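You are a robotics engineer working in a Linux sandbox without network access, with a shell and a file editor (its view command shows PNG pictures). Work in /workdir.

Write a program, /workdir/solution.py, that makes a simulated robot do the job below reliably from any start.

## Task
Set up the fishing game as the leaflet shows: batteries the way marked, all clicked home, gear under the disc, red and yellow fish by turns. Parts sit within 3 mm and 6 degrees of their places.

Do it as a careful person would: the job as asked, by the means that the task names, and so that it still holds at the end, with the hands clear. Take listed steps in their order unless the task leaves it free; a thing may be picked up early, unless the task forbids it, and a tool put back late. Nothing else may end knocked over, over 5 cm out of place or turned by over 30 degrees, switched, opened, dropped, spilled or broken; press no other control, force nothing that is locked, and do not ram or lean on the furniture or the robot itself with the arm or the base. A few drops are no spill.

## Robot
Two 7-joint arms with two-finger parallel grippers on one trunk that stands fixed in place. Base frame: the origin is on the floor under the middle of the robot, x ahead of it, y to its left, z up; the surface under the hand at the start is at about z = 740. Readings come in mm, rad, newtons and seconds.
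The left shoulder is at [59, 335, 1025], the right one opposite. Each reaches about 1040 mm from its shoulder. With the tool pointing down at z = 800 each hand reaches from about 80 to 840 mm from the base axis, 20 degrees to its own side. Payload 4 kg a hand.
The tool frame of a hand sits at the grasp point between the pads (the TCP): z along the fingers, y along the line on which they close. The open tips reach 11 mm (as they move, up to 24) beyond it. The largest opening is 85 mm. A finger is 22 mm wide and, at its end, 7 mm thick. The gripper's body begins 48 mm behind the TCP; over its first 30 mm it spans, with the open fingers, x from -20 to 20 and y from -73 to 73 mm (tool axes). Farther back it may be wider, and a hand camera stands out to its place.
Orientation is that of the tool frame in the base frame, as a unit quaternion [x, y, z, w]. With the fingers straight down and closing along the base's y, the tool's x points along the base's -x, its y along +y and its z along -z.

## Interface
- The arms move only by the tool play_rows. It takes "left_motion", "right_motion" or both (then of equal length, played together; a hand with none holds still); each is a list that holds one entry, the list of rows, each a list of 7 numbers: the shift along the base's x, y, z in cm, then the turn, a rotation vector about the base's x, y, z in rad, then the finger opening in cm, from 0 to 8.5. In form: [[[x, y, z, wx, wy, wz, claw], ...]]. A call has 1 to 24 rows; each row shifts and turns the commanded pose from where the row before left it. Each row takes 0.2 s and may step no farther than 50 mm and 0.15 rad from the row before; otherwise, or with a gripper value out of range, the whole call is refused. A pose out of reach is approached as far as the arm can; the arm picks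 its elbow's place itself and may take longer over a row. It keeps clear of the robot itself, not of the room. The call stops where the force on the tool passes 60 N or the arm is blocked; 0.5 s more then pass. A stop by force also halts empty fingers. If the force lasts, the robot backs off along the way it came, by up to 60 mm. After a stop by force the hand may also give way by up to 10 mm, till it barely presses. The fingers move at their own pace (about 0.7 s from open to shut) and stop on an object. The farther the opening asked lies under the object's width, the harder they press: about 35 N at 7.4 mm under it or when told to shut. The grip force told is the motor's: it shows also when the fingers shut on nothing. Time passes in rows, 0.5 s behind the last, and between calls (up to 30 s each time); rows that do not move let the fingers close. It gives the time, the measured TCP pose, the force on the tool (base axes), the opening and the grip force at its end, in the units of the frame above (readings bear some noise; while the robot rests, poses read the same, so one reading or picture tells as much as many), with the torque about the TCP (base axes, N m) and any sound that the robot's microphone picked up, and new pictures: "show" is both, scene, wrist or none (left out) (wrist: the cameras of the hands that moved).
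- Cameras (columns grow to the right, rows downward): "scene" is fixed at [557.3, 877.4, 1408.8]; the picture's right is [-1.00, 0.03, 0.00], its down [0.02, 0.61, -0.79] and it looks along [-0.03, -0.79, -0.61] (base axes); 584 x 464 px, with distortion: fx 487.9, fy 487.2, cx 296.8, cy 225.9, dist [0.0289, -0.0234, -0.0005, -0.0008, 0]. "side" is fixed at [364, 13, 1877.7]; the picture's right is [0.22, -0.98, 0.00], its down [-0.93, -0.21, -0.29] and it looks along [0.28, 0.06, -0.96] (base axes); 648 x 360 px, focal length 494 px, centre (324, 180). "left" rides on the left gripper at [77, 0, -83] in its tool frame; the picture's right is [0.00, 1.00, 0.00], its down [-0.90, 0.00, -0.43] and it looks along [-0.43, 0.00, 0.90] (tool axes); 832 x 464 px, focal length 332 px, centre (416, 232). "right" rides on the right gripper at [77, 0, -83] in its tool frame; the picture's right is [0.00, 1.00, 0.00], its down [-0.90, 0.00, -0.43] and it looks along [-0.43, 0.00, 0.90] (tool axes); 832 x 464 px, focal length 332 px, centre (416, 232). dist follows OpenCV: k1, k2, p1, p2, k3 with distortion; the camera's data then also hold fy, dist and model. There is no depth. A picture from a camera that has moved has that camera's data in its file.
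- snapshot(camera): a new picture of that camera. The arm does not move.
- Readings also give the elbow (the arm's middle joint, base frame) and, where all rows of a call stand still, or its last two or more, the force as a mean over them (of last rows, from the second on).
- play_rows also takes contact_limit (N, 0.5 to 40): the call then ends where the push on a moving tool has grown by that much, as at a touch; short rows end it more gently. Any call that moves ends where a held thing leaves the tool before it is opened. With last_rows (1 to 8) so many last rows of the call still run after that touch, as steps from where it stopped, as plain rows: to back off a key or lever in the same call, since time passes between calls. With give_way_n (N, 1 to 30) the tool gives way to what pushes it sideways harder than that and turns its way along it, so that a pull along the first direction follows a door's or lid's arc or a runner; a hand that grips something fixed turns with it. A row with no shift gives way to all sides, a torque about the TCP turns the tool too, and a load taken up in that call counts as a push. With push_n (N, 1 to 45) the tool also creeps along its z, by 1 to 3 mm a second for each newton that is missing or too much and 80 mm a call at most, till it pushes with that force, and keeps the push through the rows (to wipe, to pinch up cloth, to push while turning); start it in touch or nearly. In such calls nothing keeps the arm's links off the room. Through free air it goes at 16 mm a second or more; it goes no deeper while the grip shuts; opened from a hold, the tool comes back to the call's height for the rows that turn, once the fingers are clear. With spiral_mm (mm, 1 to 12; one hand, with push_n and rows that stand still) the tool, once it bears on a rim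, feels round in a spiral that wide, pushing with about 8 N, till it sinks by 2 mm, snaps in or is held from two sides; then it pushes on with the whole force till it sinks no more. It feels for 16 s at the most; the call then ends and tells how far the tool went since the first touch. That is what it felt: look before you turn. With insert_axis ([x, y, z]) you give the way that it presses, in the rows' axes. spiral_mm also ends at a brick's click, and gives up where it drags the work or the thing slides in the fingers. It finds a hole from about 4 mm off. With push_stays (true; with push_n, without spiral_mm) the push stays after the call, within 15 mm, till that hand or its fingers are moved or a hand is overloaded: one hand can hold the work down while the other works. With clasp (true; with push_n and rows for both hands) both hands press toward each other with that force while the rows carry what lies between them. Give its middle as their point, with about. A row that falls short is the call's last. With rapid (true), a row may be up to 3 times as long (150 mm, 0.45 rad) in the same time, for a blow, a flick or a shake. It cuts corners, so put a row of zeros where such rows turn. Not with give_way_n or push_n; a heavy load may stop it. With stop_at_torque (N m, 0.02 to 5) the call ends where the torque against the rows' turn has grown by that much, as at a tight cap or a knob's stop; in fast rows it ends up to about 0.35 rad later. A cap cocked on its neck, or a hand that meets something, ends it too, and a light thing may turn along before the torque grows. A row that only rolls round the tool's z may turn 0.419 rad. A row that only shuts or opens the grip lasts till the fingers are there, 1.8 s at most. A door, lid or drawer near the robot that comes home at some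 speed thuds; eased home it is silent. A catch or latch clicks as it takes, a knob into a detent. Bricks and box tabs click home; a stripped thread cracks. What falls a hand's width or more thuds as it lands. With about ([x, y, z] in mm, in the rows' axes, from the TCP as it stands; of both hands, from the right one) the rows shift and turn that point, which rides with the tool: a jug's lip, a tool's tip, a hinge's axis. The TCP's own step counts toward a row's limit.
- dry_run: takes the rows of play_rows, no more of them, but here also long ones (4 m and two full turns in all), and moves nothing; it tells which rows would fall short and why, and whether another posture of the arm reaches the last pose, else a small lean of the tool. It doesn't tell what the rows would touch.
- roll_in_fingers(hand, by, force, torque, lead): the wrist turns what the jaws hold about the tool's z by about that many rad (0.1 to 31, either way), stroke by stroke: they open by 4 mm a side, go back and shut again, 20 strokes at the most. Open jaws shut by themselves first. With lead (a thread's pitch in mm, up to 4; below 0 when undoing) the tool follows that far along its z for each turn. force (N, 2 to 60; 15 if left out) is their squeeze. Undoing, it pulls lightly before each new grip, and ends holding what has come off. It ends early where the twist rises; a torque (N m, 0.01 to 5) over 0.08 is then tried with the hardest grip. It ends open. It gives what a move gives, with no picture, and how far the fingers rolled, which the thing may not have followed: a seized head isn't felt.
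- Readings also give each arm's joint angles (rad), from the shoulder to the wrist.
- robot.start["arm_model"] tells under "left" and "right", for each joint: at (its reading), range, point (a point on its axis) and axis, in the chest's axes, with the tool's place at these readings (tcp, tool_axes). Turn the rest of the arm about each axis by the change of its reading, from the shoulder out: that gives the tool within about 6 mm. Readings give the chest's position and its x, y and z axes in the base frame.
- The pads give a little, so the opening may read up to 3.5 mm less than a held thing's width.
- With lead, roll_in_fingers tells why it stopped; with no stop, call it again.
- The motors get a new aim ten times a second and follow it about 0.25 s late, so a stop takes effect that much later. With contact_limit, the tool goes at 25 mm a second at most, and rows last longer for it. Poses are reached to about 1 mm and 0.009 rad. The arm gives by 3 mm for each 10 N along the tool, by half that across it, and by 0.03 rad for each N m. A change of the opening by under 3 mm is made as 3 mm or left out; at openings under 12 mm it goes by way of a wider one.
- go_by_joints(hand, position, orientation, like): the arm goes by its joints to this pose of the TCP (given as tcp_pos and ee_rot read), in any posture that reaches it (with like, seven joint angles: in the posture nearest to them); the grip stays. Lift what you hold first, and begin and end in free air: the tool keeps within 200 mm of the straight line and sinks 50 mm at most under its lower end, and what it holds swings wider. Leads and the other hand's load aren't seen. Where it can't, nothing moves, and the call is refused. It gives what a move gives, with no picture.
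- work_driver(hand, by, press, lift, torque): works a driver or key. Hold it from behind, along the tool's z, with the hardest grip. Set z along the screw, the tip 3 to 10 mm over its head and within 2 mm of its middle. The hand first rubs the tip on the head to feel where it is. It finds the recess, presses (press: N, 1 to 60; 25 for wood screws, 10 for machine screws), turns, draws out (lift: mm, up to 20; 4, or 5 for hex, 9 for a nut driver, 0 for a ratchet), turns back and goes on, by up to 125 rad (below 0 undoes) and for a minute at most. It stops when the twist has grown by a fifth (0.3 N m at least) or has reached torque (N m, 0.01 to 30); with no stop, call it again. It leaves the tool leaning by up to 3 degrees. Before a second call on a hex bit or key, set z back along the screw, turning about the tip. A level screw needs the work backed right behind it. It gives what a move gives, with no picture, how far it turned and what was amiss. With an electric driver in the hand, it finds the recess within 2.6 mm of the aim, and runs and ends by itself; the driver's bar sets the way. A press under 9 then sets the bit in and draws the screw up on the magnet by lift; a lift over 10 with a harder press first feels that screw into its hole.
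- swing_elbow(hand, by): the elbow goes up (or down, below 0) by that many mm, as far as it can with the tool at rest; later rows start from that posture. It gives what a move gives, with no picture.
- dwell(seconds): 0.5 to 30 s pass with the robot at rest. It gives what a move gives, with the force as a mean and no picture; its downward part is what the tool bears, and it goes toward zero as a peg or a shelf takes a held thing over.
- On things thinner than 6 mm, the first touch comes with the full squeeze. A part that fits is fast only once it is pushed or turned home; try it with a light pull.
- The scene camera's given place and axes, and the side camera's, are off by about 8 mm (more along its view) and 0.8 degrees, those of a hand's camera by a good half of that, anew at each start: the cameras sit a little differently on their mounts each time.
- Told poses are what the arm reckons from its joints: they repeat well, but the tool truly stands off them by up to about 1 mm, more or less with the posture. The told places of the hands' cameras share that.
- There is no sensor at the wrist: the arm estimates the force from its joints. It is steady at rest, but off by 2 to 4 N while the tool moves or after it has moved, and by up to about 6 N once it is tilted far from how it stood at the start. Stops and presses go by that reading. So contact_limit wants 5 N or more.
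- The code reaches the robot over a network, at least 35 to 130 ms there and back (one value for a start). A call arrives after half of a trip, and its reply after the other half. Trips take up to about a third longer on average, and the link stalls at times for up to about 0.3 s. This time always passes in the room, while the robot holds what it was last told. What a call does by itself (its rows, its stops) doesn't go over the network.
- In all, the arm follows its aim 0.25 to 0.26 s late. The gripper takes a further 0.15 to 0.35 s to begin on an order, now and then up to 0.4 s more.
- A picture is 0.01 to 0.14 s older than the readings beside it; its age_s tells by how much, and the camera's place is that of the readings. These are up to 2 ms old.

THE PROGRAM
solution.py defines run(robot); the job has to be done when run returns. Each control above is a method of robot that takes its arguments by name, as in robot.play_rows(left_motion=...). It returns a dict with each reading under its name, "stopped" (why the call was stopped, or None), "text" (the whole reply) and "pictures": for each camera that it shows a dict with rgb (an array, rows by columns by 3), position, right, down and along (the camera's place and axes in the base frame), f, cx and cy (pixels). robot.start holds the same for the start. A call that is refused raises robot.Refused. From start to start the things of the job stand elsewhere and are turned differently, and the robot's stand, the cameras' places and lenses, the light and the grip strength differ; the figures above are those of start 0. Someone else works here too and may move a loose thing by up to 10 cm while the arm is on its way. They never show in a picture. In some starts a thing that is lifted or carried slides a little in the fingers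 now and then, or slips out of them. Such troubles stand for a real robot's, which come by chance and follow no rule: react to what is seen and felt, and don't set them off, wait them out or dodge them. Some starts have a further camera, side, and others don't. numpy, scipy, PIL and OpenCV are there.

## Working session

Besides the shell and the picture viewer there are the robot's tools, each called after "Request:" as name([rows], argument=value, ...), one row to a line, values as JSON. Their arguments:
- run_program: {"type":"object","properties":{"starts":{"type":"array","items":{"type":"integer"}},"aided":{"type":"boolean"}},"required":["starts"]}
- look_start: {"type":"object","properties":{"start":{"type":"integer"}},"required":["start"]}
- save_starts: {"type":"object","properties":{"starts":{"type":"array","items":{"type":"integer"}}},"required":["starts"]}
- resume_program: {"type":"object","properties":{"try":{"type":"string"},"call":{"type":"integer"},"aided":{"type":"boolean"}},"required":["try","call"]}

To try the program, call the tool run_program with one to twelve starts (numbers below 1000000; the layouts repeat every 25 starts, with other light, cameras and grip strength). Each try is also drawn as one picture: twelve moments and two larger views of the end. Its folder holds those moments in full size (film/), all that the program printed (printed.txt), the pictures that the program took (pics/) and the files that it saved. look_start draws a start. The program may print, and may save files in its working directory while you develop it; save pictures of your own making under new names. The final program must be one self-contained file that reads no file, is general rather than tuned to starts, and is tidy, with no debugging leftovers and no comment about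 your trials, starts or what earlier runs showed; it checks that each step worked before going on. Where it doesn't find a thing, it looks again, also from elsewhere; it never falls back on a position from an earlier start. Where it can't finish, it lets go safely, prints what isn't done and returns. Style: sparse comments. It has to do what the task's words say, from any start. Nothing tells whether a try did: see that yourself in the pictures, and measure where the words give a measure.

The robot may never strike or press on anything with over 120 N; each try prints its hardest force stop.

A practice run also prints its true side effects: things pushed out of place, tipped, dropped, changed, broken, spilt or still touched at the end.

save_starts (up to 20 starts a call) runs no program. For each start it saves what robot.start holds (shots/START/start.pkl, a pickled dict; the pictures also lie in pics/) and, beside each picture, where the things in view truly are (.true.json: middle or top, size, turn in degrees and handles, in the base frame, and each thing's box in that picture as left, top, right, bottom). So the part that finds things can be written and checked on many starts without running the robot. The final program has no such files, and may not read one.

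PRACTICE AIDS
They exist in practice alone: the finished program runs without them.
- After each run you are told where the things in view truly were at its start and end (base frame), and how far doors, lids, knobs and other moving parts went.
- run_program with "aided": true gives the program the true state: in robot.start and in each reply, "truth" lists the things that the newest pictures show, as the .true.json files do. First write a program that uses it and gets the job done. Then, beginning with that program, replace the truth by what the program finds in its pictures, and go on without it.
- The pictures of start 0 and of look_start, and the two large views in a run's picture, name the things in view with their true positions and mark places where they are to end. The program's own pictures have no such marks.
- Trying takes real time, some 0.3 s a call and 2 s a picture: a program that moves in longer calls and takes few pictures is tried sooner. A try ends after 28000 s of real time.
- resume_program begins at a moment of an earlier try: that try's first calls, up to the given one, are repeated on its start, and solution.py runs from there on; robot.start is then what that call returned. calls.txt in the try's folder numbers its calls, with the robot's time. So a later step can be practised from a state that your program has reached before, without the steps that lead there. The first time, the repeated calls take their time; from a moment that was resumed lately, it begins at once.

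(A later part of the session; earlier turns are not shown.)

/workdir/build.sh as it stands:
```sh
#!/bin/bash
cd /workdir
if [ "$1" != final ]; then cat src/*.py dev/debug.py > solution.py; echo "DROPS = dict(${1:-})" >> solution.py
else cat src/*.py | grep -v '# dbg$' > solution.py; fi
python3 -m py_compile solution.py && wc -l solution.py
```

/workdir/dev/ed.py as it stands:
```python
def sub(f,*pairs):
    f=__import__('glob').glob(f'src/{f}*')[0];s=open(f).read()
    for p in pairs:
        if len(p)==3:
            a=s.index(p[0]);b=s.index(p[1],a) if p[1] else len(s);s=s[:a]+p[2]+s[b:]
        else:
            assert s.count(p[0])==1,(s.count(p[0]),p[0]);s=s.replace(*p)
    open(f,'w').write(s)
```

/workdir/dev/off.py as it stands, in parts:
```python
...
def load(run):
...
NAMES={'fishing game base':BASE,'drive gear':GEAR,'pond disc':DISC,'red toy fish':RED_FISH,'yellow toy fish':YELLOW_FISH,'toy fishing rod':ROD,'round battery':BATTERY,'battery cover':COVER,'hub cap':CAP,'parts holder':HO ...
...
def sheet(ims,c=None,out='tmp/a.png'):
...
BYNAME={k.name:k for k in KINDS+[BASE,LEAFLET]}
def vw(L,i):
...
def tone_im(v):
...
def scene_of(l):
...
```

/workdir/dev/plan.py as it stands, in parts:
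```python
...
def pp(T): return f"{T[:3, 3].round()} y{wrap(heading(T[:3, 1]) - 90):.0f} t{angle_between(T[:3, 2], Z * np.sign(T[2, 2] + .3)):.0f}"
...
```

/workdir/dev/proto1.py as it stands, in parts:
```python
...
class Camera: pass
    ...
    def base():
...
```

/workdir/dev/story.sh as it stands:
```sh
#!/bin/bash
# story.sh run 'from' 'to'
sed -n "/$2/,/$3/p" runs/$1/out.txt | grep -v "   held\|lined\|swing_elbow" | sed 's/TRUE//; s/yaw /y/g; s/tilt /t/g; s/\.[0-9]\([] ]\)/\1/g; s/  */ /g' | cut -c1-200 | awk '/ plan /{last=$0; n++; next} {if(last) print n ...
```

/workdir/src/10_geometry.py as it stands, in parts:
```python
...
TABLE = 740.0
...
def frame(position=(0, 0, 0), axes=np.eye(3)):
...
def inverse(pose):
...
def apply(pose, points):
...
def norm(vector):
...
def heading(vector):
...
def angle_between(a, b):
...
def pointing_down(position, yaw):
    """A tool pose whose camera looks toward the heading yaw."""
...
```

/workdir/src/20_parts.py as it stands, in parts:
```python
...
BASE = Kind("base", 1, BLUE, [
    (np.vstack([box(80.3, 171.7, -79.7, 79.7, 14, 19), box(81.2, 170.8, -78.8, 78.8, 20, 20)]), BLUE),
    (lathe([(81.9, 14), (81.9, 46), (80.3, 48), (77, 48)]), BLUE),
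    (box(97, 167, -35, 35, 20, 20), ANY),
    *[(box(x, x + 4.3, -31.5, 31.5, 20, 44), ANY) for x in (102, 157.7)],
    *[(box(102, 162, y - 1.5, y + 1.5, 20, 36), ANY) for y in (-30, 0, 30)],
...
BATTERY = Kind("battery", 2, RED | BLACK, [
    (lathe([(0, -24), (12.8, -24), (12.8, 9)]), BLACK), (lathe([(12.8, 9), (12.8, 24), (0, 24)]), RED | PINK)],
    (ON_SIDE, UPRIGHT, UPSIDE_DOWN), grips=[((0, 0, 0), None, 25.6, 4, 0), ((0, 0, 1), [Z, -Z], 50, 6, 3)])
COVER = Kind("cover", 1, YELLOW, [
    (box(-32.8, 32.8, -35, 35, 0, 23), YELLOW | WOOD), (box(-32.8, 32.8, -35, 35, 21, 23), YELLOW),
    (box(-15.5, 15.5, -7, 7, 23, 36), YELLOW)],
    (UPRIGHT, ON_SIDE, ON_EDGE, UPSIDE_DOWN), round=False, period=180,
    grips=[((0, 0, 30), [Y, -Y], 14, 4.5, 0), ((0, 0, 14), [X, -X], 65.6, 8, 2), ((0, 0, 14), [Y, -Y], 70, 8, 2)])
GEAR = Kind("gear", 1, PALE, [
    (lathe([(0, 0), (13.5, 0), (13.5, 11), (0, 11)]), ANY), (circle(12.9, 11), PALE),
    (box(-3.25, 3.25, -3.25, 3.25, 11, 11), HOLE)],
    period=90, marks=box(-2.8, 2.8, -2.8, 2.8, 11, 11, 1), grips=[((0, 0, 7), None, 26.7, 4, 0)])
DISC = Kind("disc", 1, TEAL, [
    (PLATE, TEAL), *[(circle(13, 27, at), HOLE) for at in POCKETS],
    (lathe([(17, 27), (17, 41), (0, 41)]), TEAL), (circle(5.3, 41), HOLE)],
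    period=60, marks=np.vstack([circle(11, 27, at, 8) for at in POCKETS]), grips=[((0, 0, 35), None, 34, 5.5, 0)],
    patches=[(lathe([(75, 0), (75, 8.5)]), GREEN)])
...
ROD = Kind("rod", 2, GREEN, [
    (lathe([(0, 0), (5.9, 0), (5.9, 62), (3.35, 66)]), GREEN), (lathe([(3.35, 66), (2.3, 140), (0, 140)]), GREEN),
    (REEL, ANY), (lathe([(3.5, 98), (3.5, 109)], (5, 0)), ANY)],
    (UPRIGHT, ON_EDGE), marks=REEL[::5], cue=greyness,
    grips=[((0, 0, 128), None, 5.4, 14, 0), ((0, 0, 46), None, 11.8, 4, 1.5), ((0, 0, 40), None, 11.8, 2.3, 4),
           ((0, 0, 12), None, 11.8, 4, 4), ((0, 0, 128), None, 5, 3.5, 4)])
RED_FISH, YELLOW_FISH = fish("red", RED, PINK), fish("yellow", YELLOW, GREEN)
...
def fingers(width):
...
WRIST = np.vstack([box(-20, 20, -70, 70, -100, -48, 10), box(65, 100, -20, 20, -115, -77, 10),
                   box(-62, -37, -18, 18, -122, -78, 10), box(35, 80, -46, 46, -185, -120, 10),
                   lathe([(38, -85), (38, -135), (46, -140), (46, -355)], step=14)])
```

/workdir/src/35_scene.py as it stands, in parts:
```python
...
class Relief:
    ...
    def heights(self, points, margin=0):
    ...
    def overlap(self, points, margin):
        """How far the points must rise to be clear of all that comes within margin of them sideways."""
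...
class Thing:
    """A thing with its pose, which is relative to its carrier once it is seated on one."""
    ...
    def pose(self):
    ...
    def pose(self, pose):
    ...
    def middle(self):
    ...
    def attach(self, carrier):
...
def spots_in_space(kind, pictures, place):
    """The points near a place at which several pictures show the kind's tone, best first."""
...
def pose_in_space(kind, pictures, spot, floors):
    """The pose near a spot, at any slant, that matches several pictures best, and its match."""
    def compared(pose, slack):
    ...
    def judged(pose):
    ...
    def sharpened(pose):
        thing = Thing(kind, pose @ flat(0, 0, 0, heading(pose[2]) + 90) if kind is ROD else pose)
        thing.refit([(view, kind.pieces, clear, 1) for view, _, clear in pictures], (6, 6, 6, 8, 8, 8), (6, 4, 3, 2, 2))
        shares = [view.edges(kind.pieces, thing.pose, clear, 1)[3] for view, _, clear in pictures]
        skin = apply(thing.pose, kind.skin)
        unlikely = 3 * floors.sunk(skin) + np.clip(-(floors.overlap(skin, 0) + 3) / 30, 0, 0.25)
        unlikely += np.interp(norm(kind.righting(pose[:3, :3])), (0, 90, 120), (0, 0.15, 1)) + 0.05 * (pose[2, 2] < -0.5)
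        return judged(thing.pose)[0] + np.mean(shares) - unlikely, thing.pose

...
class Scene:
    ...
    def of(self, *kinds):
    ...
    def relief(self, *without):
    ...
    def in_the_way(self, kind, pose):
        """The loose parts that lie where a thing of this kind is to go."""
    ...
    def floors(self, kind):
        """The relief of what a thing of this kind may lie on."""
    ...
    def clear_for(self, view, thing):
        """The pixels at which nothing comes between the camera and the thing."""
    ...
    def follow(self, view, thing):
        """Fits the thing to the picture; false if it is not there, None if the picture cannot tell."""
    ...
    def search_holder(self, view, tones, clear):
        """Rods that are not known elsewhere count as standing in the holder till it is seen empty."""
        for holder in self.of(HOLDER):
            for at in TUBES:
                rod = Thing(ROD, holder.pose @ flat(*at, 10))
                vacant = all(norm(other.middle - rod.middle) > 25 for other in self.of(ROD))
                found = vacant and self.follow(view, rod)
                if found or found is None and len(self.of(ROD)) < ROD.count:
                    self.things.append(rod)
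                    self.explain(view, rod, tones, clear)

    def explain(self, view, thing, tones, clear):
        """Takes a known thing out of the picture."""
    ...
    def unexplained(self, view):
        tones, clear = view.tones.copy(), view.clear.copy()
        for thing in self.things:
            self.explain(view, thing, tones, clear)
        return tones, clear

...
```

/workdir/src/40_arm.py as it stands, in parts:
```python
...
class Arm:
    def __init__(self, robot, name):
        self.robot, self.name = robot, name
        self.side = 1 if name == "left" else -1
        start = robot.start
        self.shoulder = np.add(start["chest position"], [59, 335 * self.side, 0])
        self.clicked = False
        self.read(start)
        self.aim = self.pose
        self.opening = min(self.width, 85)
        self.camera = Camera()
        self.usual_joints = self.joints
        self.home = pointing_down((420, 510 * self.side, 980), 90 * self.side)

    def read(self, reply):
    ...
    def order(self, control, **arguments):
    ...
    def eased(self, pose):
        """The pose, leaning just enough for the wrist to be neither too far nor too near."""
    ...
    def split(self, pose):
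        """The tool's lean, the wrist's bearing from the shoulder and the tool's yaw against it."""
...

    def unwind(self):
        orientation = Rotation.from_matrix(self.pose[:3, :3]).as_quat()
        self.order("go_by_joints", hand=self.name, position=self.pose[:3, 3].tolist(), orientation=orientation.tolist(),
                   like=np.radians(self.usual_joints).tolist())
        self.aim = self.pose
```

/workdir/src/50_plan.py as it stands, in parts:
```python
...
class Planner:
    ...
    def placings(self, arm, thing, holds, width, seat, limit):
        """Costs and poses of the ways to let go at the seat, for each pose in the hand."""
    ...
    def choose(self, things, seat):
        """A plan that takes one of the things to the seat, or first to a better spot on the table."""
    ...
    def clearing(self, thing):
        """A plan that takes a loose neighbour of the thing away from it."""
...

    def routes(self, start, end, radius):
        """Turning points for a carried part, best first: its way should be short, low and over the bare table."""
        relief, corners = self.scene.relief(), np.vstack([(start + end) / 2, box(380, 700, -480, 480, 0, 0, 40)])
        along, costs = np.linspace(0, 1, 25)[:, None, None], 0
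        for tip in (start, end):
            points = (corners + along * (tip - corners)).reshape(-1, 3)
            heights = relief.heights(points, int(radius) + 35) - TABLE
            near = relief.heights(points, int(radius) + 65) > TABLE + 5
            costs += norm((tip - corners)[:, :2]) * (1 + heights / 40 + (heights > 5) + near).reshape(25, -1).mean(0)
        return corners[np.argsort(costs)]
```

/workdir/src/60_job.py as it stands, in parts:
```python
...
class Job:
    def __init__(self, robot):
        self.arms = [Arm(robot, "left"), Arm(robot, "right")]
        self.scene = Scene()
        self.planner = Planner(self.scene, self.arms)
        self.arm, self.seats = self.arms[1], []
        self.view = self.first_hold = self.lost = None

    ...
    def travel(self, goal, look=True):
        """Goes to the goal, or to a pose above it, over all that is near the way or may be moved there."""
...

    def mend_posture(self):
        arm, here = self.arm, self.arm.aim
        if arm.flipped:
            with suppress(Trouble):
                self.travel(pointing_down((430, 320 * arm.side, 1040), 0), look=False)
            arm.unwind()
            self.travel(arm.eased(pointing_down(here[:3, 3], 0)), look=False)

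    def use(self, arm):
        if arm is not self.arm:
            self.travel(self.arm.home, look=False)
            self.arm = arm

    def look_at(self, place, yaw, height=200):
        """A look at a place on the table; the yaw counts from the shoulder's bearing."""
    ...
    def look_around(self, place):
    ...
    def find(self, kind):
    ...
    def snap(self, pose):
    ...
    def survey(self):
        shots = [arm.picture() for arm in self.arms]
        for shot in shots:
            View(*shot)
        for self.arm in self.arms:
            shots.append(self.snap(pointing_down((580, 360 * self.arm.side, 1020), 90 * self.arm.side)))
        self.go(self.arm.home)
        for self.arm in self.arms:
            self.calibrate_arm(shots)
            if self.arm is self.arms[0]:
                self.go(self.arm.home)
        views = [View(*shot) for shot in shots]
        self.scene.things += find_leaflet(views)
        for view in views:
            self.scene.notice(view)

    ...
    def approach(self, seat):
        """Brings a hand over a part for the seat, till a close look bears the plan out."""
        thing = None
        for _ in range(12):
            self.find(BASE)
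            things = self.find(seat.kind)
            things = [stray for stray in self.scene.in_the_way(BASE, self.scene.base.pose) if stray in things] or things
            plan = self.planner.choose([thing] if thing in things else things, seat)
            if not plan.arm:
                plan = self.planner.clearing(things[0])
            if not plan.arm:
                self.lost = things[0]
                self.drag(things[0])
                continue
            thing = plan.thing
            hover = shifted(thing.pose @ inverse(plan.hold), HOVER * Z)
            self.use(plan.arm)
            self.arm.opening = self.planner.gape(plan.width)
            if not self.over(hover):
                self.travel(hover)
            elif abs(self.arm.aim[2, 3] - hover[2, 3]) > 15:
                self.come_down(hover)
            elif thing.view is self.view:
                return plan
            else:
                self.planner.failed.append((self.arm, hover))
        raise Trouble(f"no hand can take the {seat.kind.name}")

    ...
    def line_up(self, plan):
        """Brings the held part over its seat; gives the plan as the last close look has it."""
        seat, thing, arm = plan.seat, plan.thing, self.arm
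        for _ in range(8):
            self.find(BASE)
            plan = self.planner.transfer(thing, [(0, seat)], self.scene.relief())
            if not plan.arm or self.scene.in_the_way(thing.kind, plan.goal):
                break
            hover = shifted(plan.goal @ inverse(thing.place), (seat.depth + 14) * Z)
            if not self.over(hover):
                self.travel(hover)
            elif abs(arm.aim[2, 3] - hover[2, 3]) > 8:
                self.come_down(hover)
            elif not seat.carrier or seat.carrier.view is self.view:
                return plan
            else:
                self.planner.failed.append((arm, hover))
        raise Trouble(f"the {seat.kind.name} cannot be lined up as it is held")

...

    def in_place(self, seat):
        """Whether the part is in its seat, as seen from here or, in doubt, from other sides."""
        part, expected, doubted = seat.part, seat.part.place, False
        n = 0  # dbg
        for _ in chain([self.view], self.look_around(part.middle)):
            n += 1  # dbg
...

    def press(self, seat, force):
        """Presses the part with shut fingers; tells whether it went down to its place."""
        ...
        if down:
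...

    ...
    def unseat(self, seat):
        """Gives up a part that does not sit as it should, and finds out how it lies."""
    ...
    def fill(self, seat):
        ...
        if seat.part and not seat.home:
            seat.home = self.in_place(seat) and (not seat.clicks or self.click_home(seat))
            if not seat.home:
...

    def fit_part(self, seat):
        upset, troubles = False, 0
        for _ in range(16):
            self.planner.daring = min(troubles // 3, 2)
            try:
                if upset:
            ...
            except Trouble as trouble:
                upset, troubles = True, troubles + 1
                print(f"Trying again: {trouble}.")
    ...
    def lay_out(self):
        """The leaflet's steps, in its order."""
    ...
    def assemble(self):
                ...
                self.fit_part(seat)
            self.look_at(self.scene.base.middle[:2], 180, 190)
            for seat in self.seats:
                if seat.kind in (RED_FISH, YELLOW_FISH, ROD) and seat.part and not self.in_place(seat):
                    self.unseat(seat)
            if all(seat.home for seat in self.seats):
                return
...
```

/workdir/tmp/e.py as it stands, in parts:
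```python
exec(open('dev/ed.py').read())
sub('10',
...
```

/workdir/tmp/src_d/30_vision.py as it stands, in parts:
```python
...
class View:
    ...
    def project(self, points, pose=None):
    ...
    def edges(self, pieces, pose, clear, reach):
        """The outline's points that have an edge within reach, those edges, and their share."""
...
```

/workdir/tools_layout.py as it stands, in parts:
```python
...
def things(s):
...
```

```bash
cd /workdir && python - <<'EOF'
exec(open('dev/ed.py').read())
sub('40',
('        self.usual_joints = self.joints\n',''),
('    def unwind(self):',None,'''    def unwind(self, pose):
        """Goes by the joints to a pose, with shoulder and wrist the usual way round."""
        posture = self.posture(pose)
        joints = [-self.side * self.split(pose)[1], posture.lean, 0, 90, 0, posture.bend, self.side * posture.roll]
        self.order("go_by_joints", hand=self.name, position=pose[:3, 3].tolist(), like=np.radians(joints).tolist(),
                   orientation=Rotation.from_matrix(pose[:3, :3]).as_quat().tolist())
        self.aim = self.pose


'''))
sub('60',
('    def mend_posture(self):','    def use(self','''    def mend_posture(self):
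        arm, here = self.arm, self.arm.aim
        for x, y, z in ((400, 360, 1060), (340, 380, 1080), (440, 480, 1020)):
            if arm.flipped:
                free = pointing_down((x, y * arm.side, z), 90 * arm.side)
                with suppress(Trouble):
                    self.travel(free, look=False)
                with suppress(Trouble):
                    if arm.pose[2, 3] > TABLE + 200:
                        arm.unwind(free)
                        self.travel(arm.eased(pointing_down(here[:3, 3], 90 * arm.side)), look=False)

'''),
('''        for self.arm in self.arms:
            shots.append(self.snap(pointing''','''        for self.arm in self.arms:
            self.mend_posture()
            shots.append(self.snap(pointing'''),
('''        thing = None
        for _ in range(12):
            self.find(BASE)''','''        thing = None
        for _ in range(12):
            self.mend_posture()
            self.find(BASE)'''))
EOF
cat > tmp/p.py <<'EOF'
exec(open('dev/plan.py').read().split("if __name__")[0])
job=Job(Rb)
for a in job.arms:
    for P in (a.home,pointing_down((580,360*a.side,1020),90*a.side),pointing_down((580,230*a.side,1020),-90*a.side)):
        p=a.posture(P);print(a.name,np.round([-a.side*a.split(P)[1],p.lean,0,90,0,p.bend,a.side*p.roll]))
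EOF
python tmp/p.py; dev/story.sh 019_start325 'INJECT cover' 'DONE gear' 40 | grep -v "scene\|TEXT" | cut -c1-180
```

```text
left [-26.  16.   0.  90.   0.  64. 116.]
left [-3. 30.  0. 90.  0. 79. 93.]
left [  11.   32.    0.   90.    0.   80. -101.]
right [-26.  16.   0.  90.   0.  64. 116.]
right [-3. 30.  0. 90.  0. 79. 93.]
right [  11.   32.    0.   90.    0.   80. -101.]
344s p50 c116 INJECT cover
350s p50 c118 TROUBLE in line_up the cover has slipped out of the fingers [685 -24 859] y-172 t19 w 4.5
373s p54 c124 HUNT cover [688. -24. 826.] (21s) 0.97 askew False [ 677 -164 750. ] y44 t0 d[ 1 -1 10. ] y43 t180
3x 411s p56 c129 plan cover 7 (1.1s) right w 65 [ 677 -164. 777] y-46 t20 -> TABLE [424 -14 765] y-45 t20 | thing [ 677 -164 752] y44 t0 d[ 1 -1 12] y43 t180
421s p58 c134 took w 65.9
436s p61 c141 TROUBLE in put the cover does not go in [422 -14 778] y-45 t20 w 65.9
445s p63 c145 TROUBLE in put the cover does not go in [423 -0 775] y-65 t20 w 65.9
470s p67 c153 HUNT cover [423. 1. 770.] (23s) 0.88 askew False [422 1 776. ] y-155 t0 
3x 514s p69 c158 plan cover 18 (1.4s) left w 70 [424 2 771] y25 t40 -> TABLE [414 -9 775. ] y45 t50 | thing [422 1 775] y-155 t0 
524s p71 c163 took w 70.1
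543s p74 c172 put cover short -0 d[ 1 0 -0] y45 t90
2x 551s p75 c174 plan cover 10 (0.9s) left w 70 [423 -1 781] y45 t50 -> TABLE [418 -6 757] y45 t40 | thing [410 -13 772] y-135 t90 d[ 0 -0 -0] y45 t90
562s p77 c179 took w 70.1
580s p80 c188 put cover short 1 d[-1 0 -0] y-135 t0
2x 591s p81 c191 plan cover 0 (0.1s) left w 14 [421. -3 791. ] y-135 t20 -> seat [747 32 819] y180 t20 | thing [423 -1. 739] y-135 t0 d[ 0 1. -0] y-135 t0
599s p83 c196 took w 14.1
619s p86 c204 put cover short 1 d[ 0 0 -1] y179 t0
619s p86 c204 in_place True cover (1, True, 1.2)
627s p87 c208 press True short 0 d[ 0 0 -0] y179 t0
627s p87 c208 DONE cover cpu 84
3x 636s p89 c211 plan gear 1 (0.3s) left w 26 [ 547 -180 767] y153 t10 -> seat [674 32 787] y180 t10 | thing [ 549 -181 740. ] y-27 t0 d[1 0 0] y152 t0
646s p91 c216 took w 26.9
668s p95 c225 put gear short 0 d[0 0 0] y-161 t0
2x 677s p97 c229 plan gear 1 (0.2s) left w 26 [468 44 766] y-160 t0 -> seat [676 31 786] y179 t0 | thing [468 44 740. ] y20 t0 d[0 0 0] y-161 t0
686s p99 c234 took w 26.9
704s p102 c242 put gear short 0 d[ 0 0 -0. ] y-180 t0
704s p102 c242 in_place True gear (1, True, 0.3)
704s p102 c242 DONE gear cpu 9
```

```bash
cd /workdir && dev/story.sh 019_start325 ' p91 ' ' p95 ' 40 | cut -c1-180; grep -B3 -A3 "cannot be lined\|no hand can" runs/019_start325/out.txt | sed 's/TRUE//; s/yaw /y/g; s/tilt /t/g; s/\.[0-9]\([] ]\)/\1/g; s/  */ /g' | cut -c1-200 | tail -16;  python dev/see.py 019_start325 0.6 - r 52 53 54 65 66 67
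```

```text
646s p91 c216 took w 26.9
668s p95 c225 put gear short 0 d[0 0 0] y-161 t0
--
1093s p168 c381 held [453 15. 753] y61 t0 d[0 0. 0] y-44 t2
1099s p169 c382 held [673 25 955] y153 t49 d[-0. 0 0] y54 t51
1104s p170 c383 held [454 14 813] y61 t0 d[ 0 -0 0] y-44 t2
1104s p170 c383 TROUBLE in line_up the red fish cannot be lined up as it is held [445 0 847. ] y60 t48 w 24.0
1107s p171 c384 held [454 -0 813] y61 t0 d[ 0 -0 0] y-44 t2
1112s p172 c386 held [453 -0 753] y61 t0 d[-0 -0 0] y-44 t2
1112s p172 c386 lined 0 [174.0, 0] [617 33 740] y-1 t0 d[-0 0 0] y-1 t0
--
1356s p213 c478 plan rod 6 (1.2s) right w 5 [ 706 -280. 889] y-127 t30 -> seat [764 94 899] y-141 t30 | thing [ 707 -278 749] y-82 t0 d[ -8 -14 -0] y-88 t0
1364s p214 c480 plan rod 5 (0.1s) right w 5 [ 706 -280. 889] y-127 t30 -> seat [763 92 899] y-141 t30 | thing [ 707 -278 749] y-82 t0 d[ -8 -14 -0] y-88 t0
1364s p214 c480 plan rod 6 (1.2s) right w 5 [ 706 -280. 889] y53 t30 -> seat [763 92 899] y59 t30 | thing [ 707 -278 749] y-82 t0 d[ -8 -14 -0] y-88 t0
1374s p215 c482 TROUBLE in approach no hand can take the rod [ 707 -280 944] y53 t30 w 17.9
1378s p216 c484 plan rod 2 (0.2s) right w 5 [ 717 -206 889. ] y105 t30 -> seat [764 95 899] y-136 t30 | thing [ 717 -208. 749] y-120 t0 d[ 2 -0 -0] y-88 t0
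1383s p217 c485 plan rod 1 (0.1s) right w 5 [ 716 -206. 889] y107 t30 -> seat [764 95 899] y-136 t30 | thing [ 717 -207 749] y-118 t0 d[ 2 0 -0] y-88 t0
1390s p219 c489 held [ 717 -208 750] y-87 t0 d[ 2 -0 0] y-89 t0
```

View /workdir/tmp/a.png

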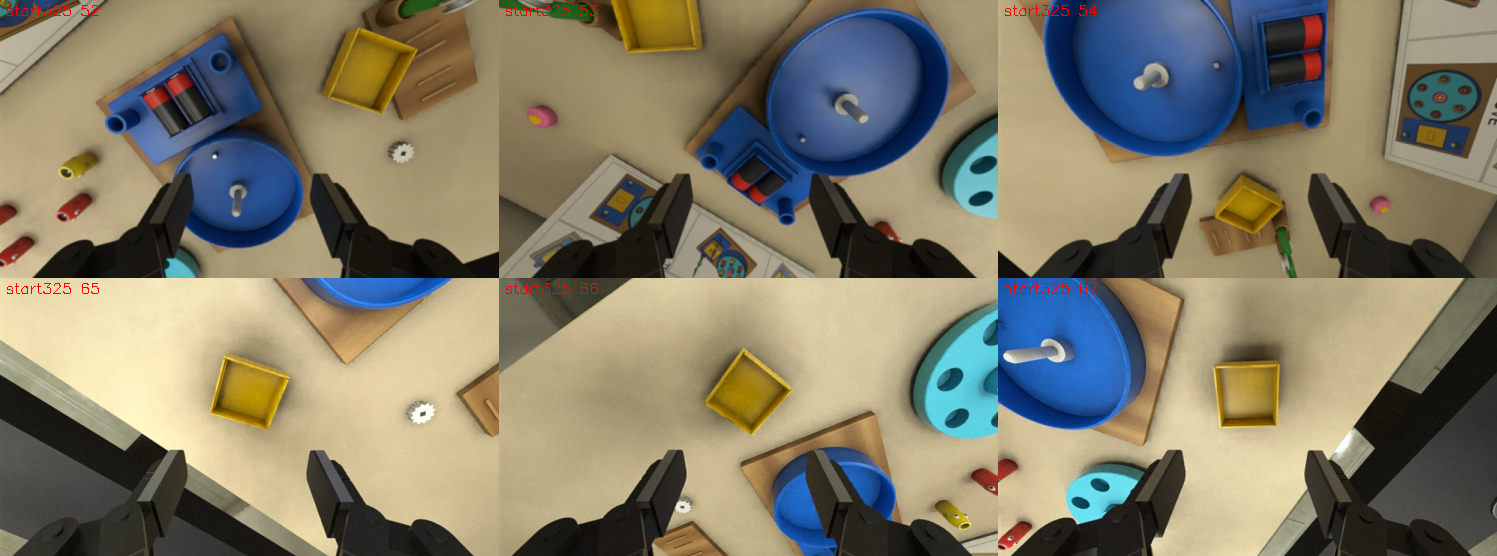

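```bash
cd /workdir && export OMP_NUM_THREADS=1 OPENBLAS_NUM_THREADS=1; python - <<'EOF'
exec(open('dev/ed.py').read())
sub('35',
(' + 0.05 * (pose[2, 2] < -0.5)\n','''
        if kind is COVER and pose[2, 2] > 0.5:
            handle = np.mean([view.edges(kind.pieces[2:], thing.pose, clear, 2)[3] for view, _, clear in pictures])
            unlikely += np.interp(handle, (0.08, 0.28), (0.2, -0.2))
'''),
('''                vacant = all(norm(other.middle - rod.middle) > 25 for other in self.of(ROD))
''','''                self.things = [other for other in self.things if other.kind is not ROD or other.carrier
                               or other.view is view or not 6 < norm(other.middle - rod.middle) < 25]
                vacant = all(norm(other.middle - rod.middle) > 25 for other in self.of(ROD))
'''))
EOF
sed -i 's/grep -v "   held\\|lined\\|swing_elbow"/grep -v "   held\\|  lined\\|swing_elbow"/' dev/story.sh
(P=54,67 python dev/rehunt.py '019_start325' & P=60 python dev/rehunt.py '018_start311'; P=39 python dev/rehunt.py '017_start305'; P=40 python dev/rehunt.py '017_start309'; wait) | cut -c1-150
S='s/TRUE//; s/yaw /y/g; s/tilt /t/g; s/\.[0-9]\([] ]\)/\1/g; s/  */ /g'
sed -n '/ p91 /,/ p94 /p' runs/019_start325/out.txt | sed "$S" | cut -c1-200; sed -n '/ p165 /,/ p170 /p' runs/019_start325/out.txt | sed "$S" | cut -c1-200; sed -n '/INJECT hub/,/DONE hub/p' runs/019_start328/out.txt | grep -v "scene\|swing" | sed "$S" | cut -c1-200 | awk '/ plan /{last=$0; n++; next} {if(last) print n"x", last; last=""; n=0; print}' | head -40
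```

```text
start325 54 cover 22s 0.96 False [ 677. -165.  776.] t180 d [ 0.9 -1.9  0. ] true tilt 180
start325 67 cover 0s
start311 60 cover 24s 0.93 False [ 671. -128.  755.] t18 d [-1.1  0.3  0.2] true tilt 18
start305 39 cover 21s 0.95 True [ 513. -436.  743.] t3 d [ 0.5 -0.2  2.6] true tilt 0
start309 40 cover 23s 0.98 True [ 557. -271.  750.] t5 d [-0.2  0.1 -0.9] true tilt 3
644s p91 c215 held [ 549 -182. 740. ] y-32 t0 d[ 1 -0. -0] y152 t0
646s p91 c216 took w 26.9
650s p92 c217 held [676 32 808] y-0 t0 d[0 0 0] y-177 t0
650s p92 c217 TROUBLE in line_up the gear cannot be lined up as it is held [675 32 836] y-176 t10 w 26.9
655s p93 c218 held [469 44. 830. ] y15 t0 d[0 0. 0] y-161 t0
659s p94 c220 held [469. 44 754. ] y15 t0 d[1. 0 0] y-161 t0
1077s p165 c377 held [454 14 754. ] y61 t0 d[ 0 0 -0. ] y-44 t2
1083s p166 c378 held [673 25 955] y153 t49 d[-0. 1 -0] y54 t51
1088s p167 c379 held [454. 14 813] y61 t0 d[0. 0 0] y-44 t2
1093s p168 c381 held [453 15. 753] y61 t0 d[0 0. 0] y-44 t2
1099s p169 c382 held [673 25 955] y153 t49 d[-0. 0 0] y54 t51
1104s p170 c383 held [454 14 813] y61 t0 d[ 0 -0 0] y-44 t2
895s p96 c358 INJECT hub cap
905s p96 c361 TROUBLE in line_up the hub cap has slipped out of the fingers [ 422. -196 859] y115 t30 w 20.7
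924s p96 c367 go_by_joints [123. -37. 85. 98. 36. 87. 138.]
953s p100 c376 in_place False hub cap (4, False, 0.0)
976s p103 c382 HUNT hub cap [ 425. -202. 813.] (8s) 0.64 askew False [ 480 -186 802] y20 t32 d[-1 0 1] y79 t135
3x 999s p105 c386 plan hub cap 11 (3.4s) right w 29 [ 478 -191 815] y62 t20 -> TABLE [498 14 766. ] y135 t48 | thing [ 481. -185 800] y17 t22 d[-0 2 -1] y79 t135
1010s p106 c390 TROUBLE in take the fingers did not close on the hub cap [ 478 -191 815] y62 t20 w 42.8
1030s p106 c395 go_by_joints [123. -37. 85. 98. 37. 88. 138.]
1062s p110 c406 HUNT hub cap [ 478. -189. 792.] (16s)
1113s p115 c415 TEXT right hand out of reach, approached as far as the arm can: row 13 (row 13: joint 1 at its end (1 is at the shoulder); short by 13 mm and 0 rad)
1113s p115 c415 TROUBLE in approach the right arm stopped short [ 680. -140. 989] y-162 t3 w 70.7
1116s p115 c418 TEXT right hand out of reach, approached as far as the arm can: row 2 (row 2: joint 1 at its end (1 is at the shoulder); short by 5 mm and 0 rad)
1125s p115 c419 go_by_joints [ 33. 53. 51. 43. -39. 92. 17.]
1229s p130 c443 HUNT hub cap [ 720 -140] (5s) 0.79 askew True [ 471 -187. 797] y-26 t69 d[-0 -0 -0] y79 t113
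3x 1251s p132 c448 plan hub cap 11 (0.8s) right w 29 [ 494 -196 811] y-24 t55 -> seat [ 433 -221 820] y114 t59 | thing [ 472 -186 799. ] y-25 t66 d[ 0 -0 0] y79 t113
1258s p134 c452 held [ 473 -187 797] y-25 t66 d[ 1 -0 -0] y84 t120
1260s p134 c453 took w 29.6
1265s p135 c454 held [ 425 -202. 845] y-63 t0 d[0 1. 0] y-9 t6
1270s p136 c456 held [ 424 -201. 845] y-83 t0 d[0 1. 0] y-28 t6
1273s p137 c458 held [ 424 -201 826] y-83 t0 d[0 0 0] y-28 t6
1282s p138 c460 held [ 425 -203. 842] y117 t0 d[ 0 -1. 0] y172 t6
1285s p139 c462 held [ 424 -203 827. ] y117 t0 d[ 0 -1 -0. ] y171 t6
1288s p140 c463 held [ 425. -203 836] y137 t0 d[ 0 -0 0] y-169 t6
1291s p141 c465 held [ 425 -202 827] y137 t0 d[ 0 -0 0] y-169 t6
1291s p141 c465 TROUBLE in line_up the hub cap cannot be lined up as it is held [ 440 -218 842] y134 t59 w 29.6
1297s p142 c466 held [519 -6. 784] y135 t90 d[-0 0 0] y-130 t97
1303s p143 c469 held [519 -6 768] y135 t90 d[-0 0 0] y-130 t97
1303s p143 c469 lined 0 [126.0, 0] [ 424 -202 739] y14 t0 d[-0 0. 0] y14 t0
1312s p144 c474 put hub cap short 0 d[ 1 -0 -0] y-137 t84
3x 1324s p147 c479 plan hub cap 4 (0.2s) right w 29 [511 4 773] y135 t45 -> seat [ 423 -183 822. ] y-86 t45 | thing [524 -7 754] y135 t90 d[ 0 -0 -0] y-137 t84
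1332s p149 c483 held [524 -8. 755] y135 t90 d[ 1 -0 0] y-137 t84
1334s p149 c484 took w 29.6
1334s p149 c484 TROUBLE in line_up the hub cap cannot be lined up as it is held [511 5 809] y135 t45 w 29.6
1338s p150 c486 held [519 -6 768] y135 t90 d[ 0 -0 0] y-138 t84
1338s p150 c486 lined 0 [162.0, 0.95] [ 423 -202 739] y14 t0 d[-0 -0 0] y14 t0
1346s p151 c491 put hub cap short 0 d[ 0 -0 -0] y-137 t84
2x 1356s p153 c495 plan hub cap 4 (0.2s) right w 29 [506 7 773] y135 t45 -> seat [ 425 -220. 821] y94 t45 | thing [519 -5 754] y135 t90 d[ 0 -0 -0] y-137 t84
1363s p155 c499 held [519 -5 755] y135 t90 d[ 1 -0 0] y-137 t84
1365s p155 c500 took w 29.6
1370s p156 c501 held [ 423 -201 836] y-104 t0 d[ 0 1 -1] y-39 t6
```

```bash
cd /workdir && export OMP_NUM_THREADS=1 OPENBLAS_NUM_THREADS=1; cat > dev/why.py <<'EOF'
# why.py run idx kind seatindex : placing options of the held part
exec(open('dev/plan.py').read().split("if __name__")[0])
L=load(sys.argv[1]);l=L[int(sys.argv[2])];kind=BYNAME[sys.argv[3]]
job=Job(Rb);job.scene=job.planner.scene=sc=scene_of(l);sc.base.doubted=False;job.read_mark=lambda y:0;job.lay_out();seat=job.seats[int(sys.argv[4])]
if not seat.carrier: seat.carrier,=sc.of(DISC)
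arm=job.arms[l['arm']=='right'];arm.pose=l['tool'];arm.width=l['w']
th=min(sc.of(kind),key=lambda t:norm(t.middle-arm.pose[:3,3]));th.attach(arm);sc.held=th;sc.seated=[t for t in sc.seated if t is not th];pl=job.planner;r=sc.relief()
print('in the way',[(t.kind.name,t.middle) for t in sc.in_the_way(kind,seat.pose)])
c,g=pl.placings(arm,th,th.place[None],arm.width,seat,1)
for c,g in zip(c[0],g[0]):
    T=g@inverse(th.place);tips=apply(T,np.vstack(fingers(round(arm.width+4))));o=r.heights(tips)-tips[:,2]
    print(pp(T),round(c,1),'tips',o.max().round(1),apply(inverse(sc.base.pose),tips[o.argmax()]).round(),'wrist',round(r.overlap(apply(T,WRIST),4),1))
EOF
python dev/why.py 019_start325 92 gear 3; python dev/why.py 019_start328 149 'hub cap' 5 | grep -v inf | head -5
```

```text
in the way []
[675.  32. 787.] y-177 t10 0.0 tips 17.9 [ 73. -21.  30.] wrist -43.7
[676.  31. 787.] y-87 t10 0.9 tips 24.6 [80. -4. 23.] wrist -24.2
[677.  32. 787.] y3 t10 inf tips -3.4 [62. 22. 23.] wrist -45.5
[676.  33. 787.] y93 t10 0.1 tips 24.5 [77.  7. 24.] wrist -22.2
in the way []
[ 419. -219.  822.] y74 t45 1.8 tips 2.1 [ 12. -13.  62.] wrist -52.1
[ 425. -220.  822.] y94 t45 0.8 tips 4.0 [ 15. -10.  60.] wrist -52.1
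[ 431. -218.  822.] y114 t45 0.8 tips 2.1 [18. -2. 62.] wrist -52.1
[ 436. -215.  822.] y134 t45 0.7 tips 2.1 [17.  4. 62.] wrist -51.0
```

```bash
cd /workdir && cat > dev/zoom.py <<'EOF'
# zoom.py run x,y,z half idx... : raw + tone crops round a point
exec(open('dev/off.py').read())
L=load(sys.argv[1]);p=np.array(sys.argv[2].split(','),float);h=int(sys.argv[3]);a=[];b=[]
for i in sys.argv[4:]:
    v=vw(L,int(i));c=tuple(map(float,v.project(p)))
    for o,im in((a,v.raw[...,::-1].copy()),(b,tone_im(v))): o.append(cv2.resize(cv2.getRectSubPix(im,(2*h,2*h),c),(240,240),interpolation=cv2.INTER_CUBIC))
sheet(a+b,len(a))
EOF
python dev/zoom.py 019_start328 478,-189,794 50 101 102 103 108 109 110
```

```text
(no output)
```

View /workdir/tmp/a.png

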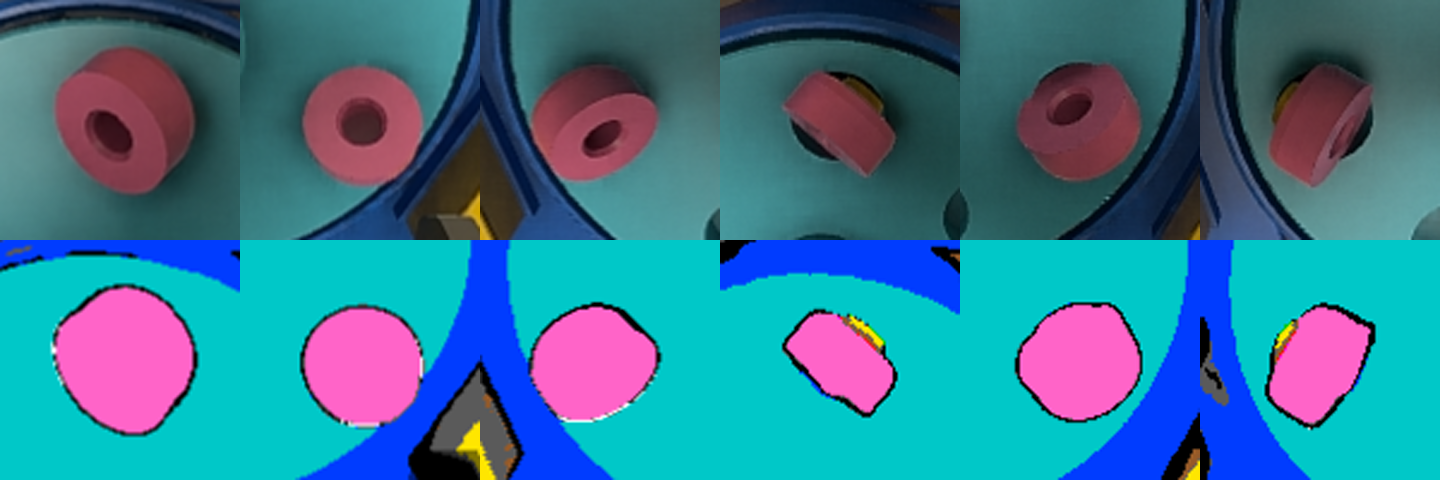

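```bash
cd /workdir && export OMP_NUM_THREADS=1 OPENBLAS_NUM_THREADS=1; cat > dev/cand.py <<'EOF'
# cand.py run idx kind x,y : candidates of a hunt
exec(open('dev/off.py').read())
exec(open('src/35_scene.py').read().replace('        return judged(thing.pose)[0] + np.mean(shares)','        print(angle_between(thing.pose[:3,2],Z).round(),thing.middle.round(),np.round([judged(thing.pose)[0],*shares,unlikely],2),np.round([r[1] for r in compared(thing.pose,1)],1))\n        return judged(thing.pose)[0] + np.mean(shares)'))
L=load(sys.argv[1]);i=int(sys.argv[2]);kind=BYNAME[sys.argv[3]];p=np.array(sys.argv[4].split(','),float)
sc=scene_of(L[i]);sc.base.doubted=False;views=[vw(L,j) for j in (i-2,i-1,i)]
sc.things=[t for t in sc.things if t.kind is not kind or t.carrier and norm(t.middle[:2]-p)>25]
print([(t.kind.name,t.middle.round()) for t in sc.things if norm(t.middle[:2]-p)<90])
pictures=[(v,*sc.unexplained(v)) for v in views]
for spot in spots_in_space(kind,pictures,p):
    thing=Thing(kind,frame(spot-kind.rests[0]@kind.middle+8*Z,kind.rests[0]));near=[(v,t,c&sc.clear_for(v,thing)) for v,t,c in pictures]
    m,P=pose_in_space(kind,near,spot,sc.floors(kind));print(spot,m,apply(P,kind.middle),angle_between(P[:3,2],Z),heading(P[:,0]));break
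print([(t['centre'],t['tilt']) for t in L[i]['truth'] if NAMES.get(t['name']) is kind and norm(t['centre'][:2]-p)<60])
EOF
python dev/cand.py 019_start328 103 'hub cap' 478,-189 | tail -16
```

```text
[('base', array([ 466., -192.,  777.])), ('disc', array([ 425., -202.,  784.])), ('gear', array([ 481., -188.,  766.])), ('cover', array([ 553., -170.,  786.]))]
146.0 [ 479. -191.  797.] [0.65 0.42 0.34 0.68 0.11] [0.3 0.6 0.4]
91.0 [ 479. -191.  794.] [0.47 0.34 0.54 0.14 0.26] [0.2 0.6 0.3]
148.0 [ 478. -191.  795.] [0.63 0.6  0.79 0.4  0.08] [0.3 0.5 0.5]
63.0 [ 478. -192.  796.] [0.5  0.3  0.32 0.54 0.15] [0.3 0.5 0.4]
123.0 [ 479. -191.  799.] [0.65 0.46 0.27 0.58 0.06] [0.3 0.7 0.4]
97.0 [ 478. -191.  798.] [0.58 0.35 0.35 0.3  0.12] [0.3 0.6 0.4]
65.0 [ 479. -195.  801.] [0.62 0.34 0.29 0.61 0.02] [0.3 0.7 0.4]
98.0 [ 479. -195.  797.] [0.62 0.35 0.57 0.29 0.04] [0.4 0.5 0.4]
57.0 [ 482. -191.  803.] [0.62 0.73 0.24 0.18 0.05] [0.3 0.8 0.5]
81.0 [ 484. -191.  799.] [0.57 0.41 0.46 0.28 0.07] [0.3 0.6 0.5]
28.0 [ 479. -188.  800.] [0.47 0.55 0.56 0.39 0.07] [0.3 0.5 0.5]
25.0 [ 478. -192.  785.] [0.25 0.74 0.09 0.14 1.24] [0.3 0.3 0.2]
[ 473. -189.  820.] 0.6318810305723431 [ 478.19 -190.57  795.18] 148.36507910418865 162.7557269979128
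[([480.0, -191.0, 794.0], 135)]
```

```bash
cd /workdir && export OMP_NUM_THREADS=1 OPENBLAS_NUM_THREADS=1; python - <<'EOF'
exec(open('dev/ed.py').read())
sub('35',
('''        for thing in self.things:
            self.explain(view, thing, tones, clear)
        return''','''        covered = [{DISC: GEAR, COVER: BATTERY}.get(thing.kind) for thing in self.seated]
        for thing in self.things:
            if thing.kind not in covered:
                self.explain(view, thing, tones, clear)
        return'''))
sub('60',
('''            plan = self.planner.choose([thing] if thing in things else things, seat)
            if not plan.arm:
                plan = self.planner.clearing(things[0])
''','''            plan = self.planner.next_move([thing] if thing in things else things, seat, min(self.troubles // 2, 2))
'''),
('''        upset, troubles = False, 0
        for _ in range(16):
            self.planner.daring = min(troubles // 3, 2)
''','''        upset, self.troubles = False, 0
        for _ in range(16):
'''),
('upset, troubles = True, troubles + 1','upset, self.troubles = True, self.troubles + 1'),
('self.arm, self.seats = self.arms[1], []','self.arm, self.seats, self.troubles = self.arms[1], [], 0'),
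('''        for _ in range(8):
            self.find(BASE)
''','''        for _ in range(8):
            if seat.carrier:
                self.find(BASE)
'''))
sub('50',
('    def routes(self','''    def next_move(self, things, seat, most_daring):
        """A plan for one of the things or for a neighbour, with less room round the hand if need be."""
        for daring in range(most_daring + 1):
            self.daring = daring
            plan = self.choose(things, seat)
            plan = plan if plan.arm else self.clearing(things[0])
            if plan.arm:
                break
        return plan

    def routes(self'''))
EOF
python dev/cand.py 019_start328 103 'hub cap' 478,-189 | tail -2; python dev/cand.py 019_start328 110 'hub cap' 478,-189 | tail -2;  grep -h "HUNT\|TROUBLE\|in_place False" runs/019_start331/out.txt runs/019_start325/out.txt | grep -v slipped | sed 's/TRUE//; s/yaw /y/g; s/tilt /t/g; s/\.[0-9]\([] ]\)/\1/g; s/  */ /g' | cut -c1-150 | grep -v "(0s)"
```

```text
[ 478. -189.  795.] 0.9066046475838621 [ 479.99 -190.72  795.29] 133.64699269163395 135.24738683737172
[([480.0, -191.0, 794.0], 135)]
[ 478. -189.  795.] 0.8596832670228838 [ 479.92 -189.78  794.9 ] 114.14215053534932 -68.41426508538017
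[([480.0, -190.0, 795.0], 113)]
1165s p196 c439 HUNT rod [ 566. -197. 867.] (13s) 0.79 askew False [ 580 -212 749] y-151 t0 d[ 1 -0 -0] y-119 t0
1256s p208 c466 HUNT rod [459. 68. 892.] (18s) 0.57 askew True [462 49 790] y125 t3 d[-1 -3. -0] y132 t0
373s p54 c124 HUNT cover [688. -24. 826.] (21s) 0.97 askew False [ 677 -164 750. ] y44 t0 d[ 1 -1 10. ] y43 t180
436s p61 c141 TROUBLE in put the cover does not go in [422 -14 778] y-45 t20 w 65.9
445s p63 c145 TROUBLE in put the cover does not go in [423 -0 775] y-65 t20 w 65.9
470s p67 c153 HUNT cover [423. 1. 770.] (23s) 0.88 askew False [422 1 776. ] y-155 t0 
650s p92 c217 TROUBLE in line_up the gear cannot be lined up as it is held [675 32 836] y-176 t10 w 26.9
1104s p170 c383 TROUBLE in line_up the red fish cannot be lined up as it is held [445 0 847. ] y60 t48 w 24.0
1374s p215 c482 TROUBLE in approach no hand can take the rod [ 707 -280 944] y53 t30 w 17.9
1447s p228 c509 HUNT rod [747. -97. 879.] (14s) 0.94 askew False [ 755 -128 745] y73 t85 d[-0 -0 3] y-104 t86
1521s p238 c529 in_place False red fish (4, True, 10.5)
1541s p241 c533 HUNT red fish [593. 80. 795.] (7s) 0.78 askew False [592 78 778] y-105 t21 d[-0 1 -2] y4 t24
```

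```bash
cd /workdir && python - <<'EOF'
exec(open('dev/off.py').read())
L=load('019_start325');last=None
for i,l in enumerate(L):
    for t in l['truth'] or []:
        if 'fish' in t['name'] and 'rod' not in t['name'] and 'base' not in t['name'] and norm(np.subtract(t['centre'][:2],(593,80)))<12:
            k=(t['centre'],t['tilt'])
            if k!=last: print(i,k);last=k
EOF
dev/story.sh 019_start325 ' p217 ' ' p226 ' 20 | cut -c1-190
```

```text
152 ([590.0, 84.0, 800.0], 24)
187 ([591.0, 84.0, 800.0], 24)
208 ([590.0, 84.0, 800.0], 24)
249 ([594.0, 77.0, 856.0], 4)
250 ([593.0, 77.0, 826.0], 4)
251 ([593.0, 77.0, 825.0], 4)
252 ([594.0, 77.0, 825.0], 4)
253 ([595.0, 75.0, 825.0], 4)
254 ([593.0, 79.0, 795.0], 0)
1x 1383s p217 c485 plan rod 1 (0.1s) right w 5 [ 716 -206. 889] y107 t30 -> seat [764 95 899] y-136 t30 | thing [ 717 -207 749] y-118 t0 d[ 2 0 -0] y-88 t0
1390s p219 c489 scene -rod[ 708. -279. 820.]
1392s p219 c490 took w 5.6
1397s p220 c491 INJECT rod
1401s p220 c493 TROUBLE in line_up the rod has slipped out of the fingers [764 93 961. ] y-168 t30 w 0.0
1406s p221 c495 scene +rod[ 714. -208. 820.]t0
1406s p221 c495 in_place True rod (1, True, 0.8)
1406s p221 c495 DONE rod cpu 14
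2x 1412s p222 c496 plan rod 0 (0.1s) right w 5 [ 718 -264. 889] y131 t20 -> seat [762 -34 899] y-151 t20 | thing [ 718 -264 749] y-79 t0 d[ 2 -0 -0] y-88 t0
1421s p224 c501 took w 5.1
1421s p224 c501 INJECT rod
1426s p224 c503 TROUBLE in line_up the rod has slipped out of the fingers [750 -97 948] y-172 t16 w 0.0
1431s p225 c505 scene +rod[ 714. -208. 820.]t0 +rod[ 686. -112. 746.]t90
1439s p227 c507 scene -rod[ 714. -208. 820.]
1447s p228 c509 HUNT rod [747. -97. 879.] (14s) 0.94 askew False [ 755 -128 745] y73 t85 d[-0 -0 3] y-104 t86
3x 1470s p230 c512 plan rod 5 (0.3s) right w 11 [ 703 -115 772] y166 t30 -> seat [762 -54 814] y91 t54 | thing [ 754 -128 745] y57 t84 d[-0 -0 4] y-104 t86
1479s p232 c517 took w 12.0
1497s p234 c523 put rod short 1 d[-0 -0 0] y-178 t0
1497s p234 c523 in_place True rod (1, True, 2.3)
1497s p234 c523 DONE rod cpu 23
```

```bash
cd /workdir && python - <<'EOF'
exec(open('dev/ed.py').read())
sub('60',
('    def in_place(self, seat):','    def press(','''    def in_place(self, seat, lead=1):
        """Whether the part is in its seat; looks from other sides till the views that say so have this lead."""
        part, expected, votes = seat.part, seat.part.place, 0
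        self.off = []  # dbg
        for _ in chain([self.view], self.look_around(part.middle)):
            self.find(BASE)
            found = self.scene.follow(self.view, part)
            off = norm(apply(part.place, part.kind.middle) - apply(expected, part.kind.middle))
            part.place = expected
            self.off += [found, round(float(off), 1)]  # dbg
            if found is not None:
                votes += 1 if found and off < (3.5 if part.kind.radius < 40 else 7) else -1
            if votes >= lead:
                break
        return votes >= 0

'''),
('seat.home = self.in_place(seat) and (not','seat.home = self.in_place(seat, 2 if self.troubles else 1) and (not'),
('''            self.look_at(self.scene.base.middle[:2], 180, 190)
            for seat in self.seats:
                if seat.kind in (RED_FISH, YELLOW_FISH, ROD) and seat.part and not self.in_place(seat):
                    self.unseat(seat)
''','''            for yaw in (90, 270):
                self.look_at(self.scene.base.middle[:2], yaw, 190)
                for seat in self.seats:
                    if seat.kind in (RED_FISH, YELLOW_FISH, ROD) and seat.part and not self.in_place(seat):
                        self.unseat(seat)
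'''))
EOF
./build.sh "{'*':0.6,'rod':1,'cover':1,'hub cap':1}"
```

```text
2053 solution.py
```

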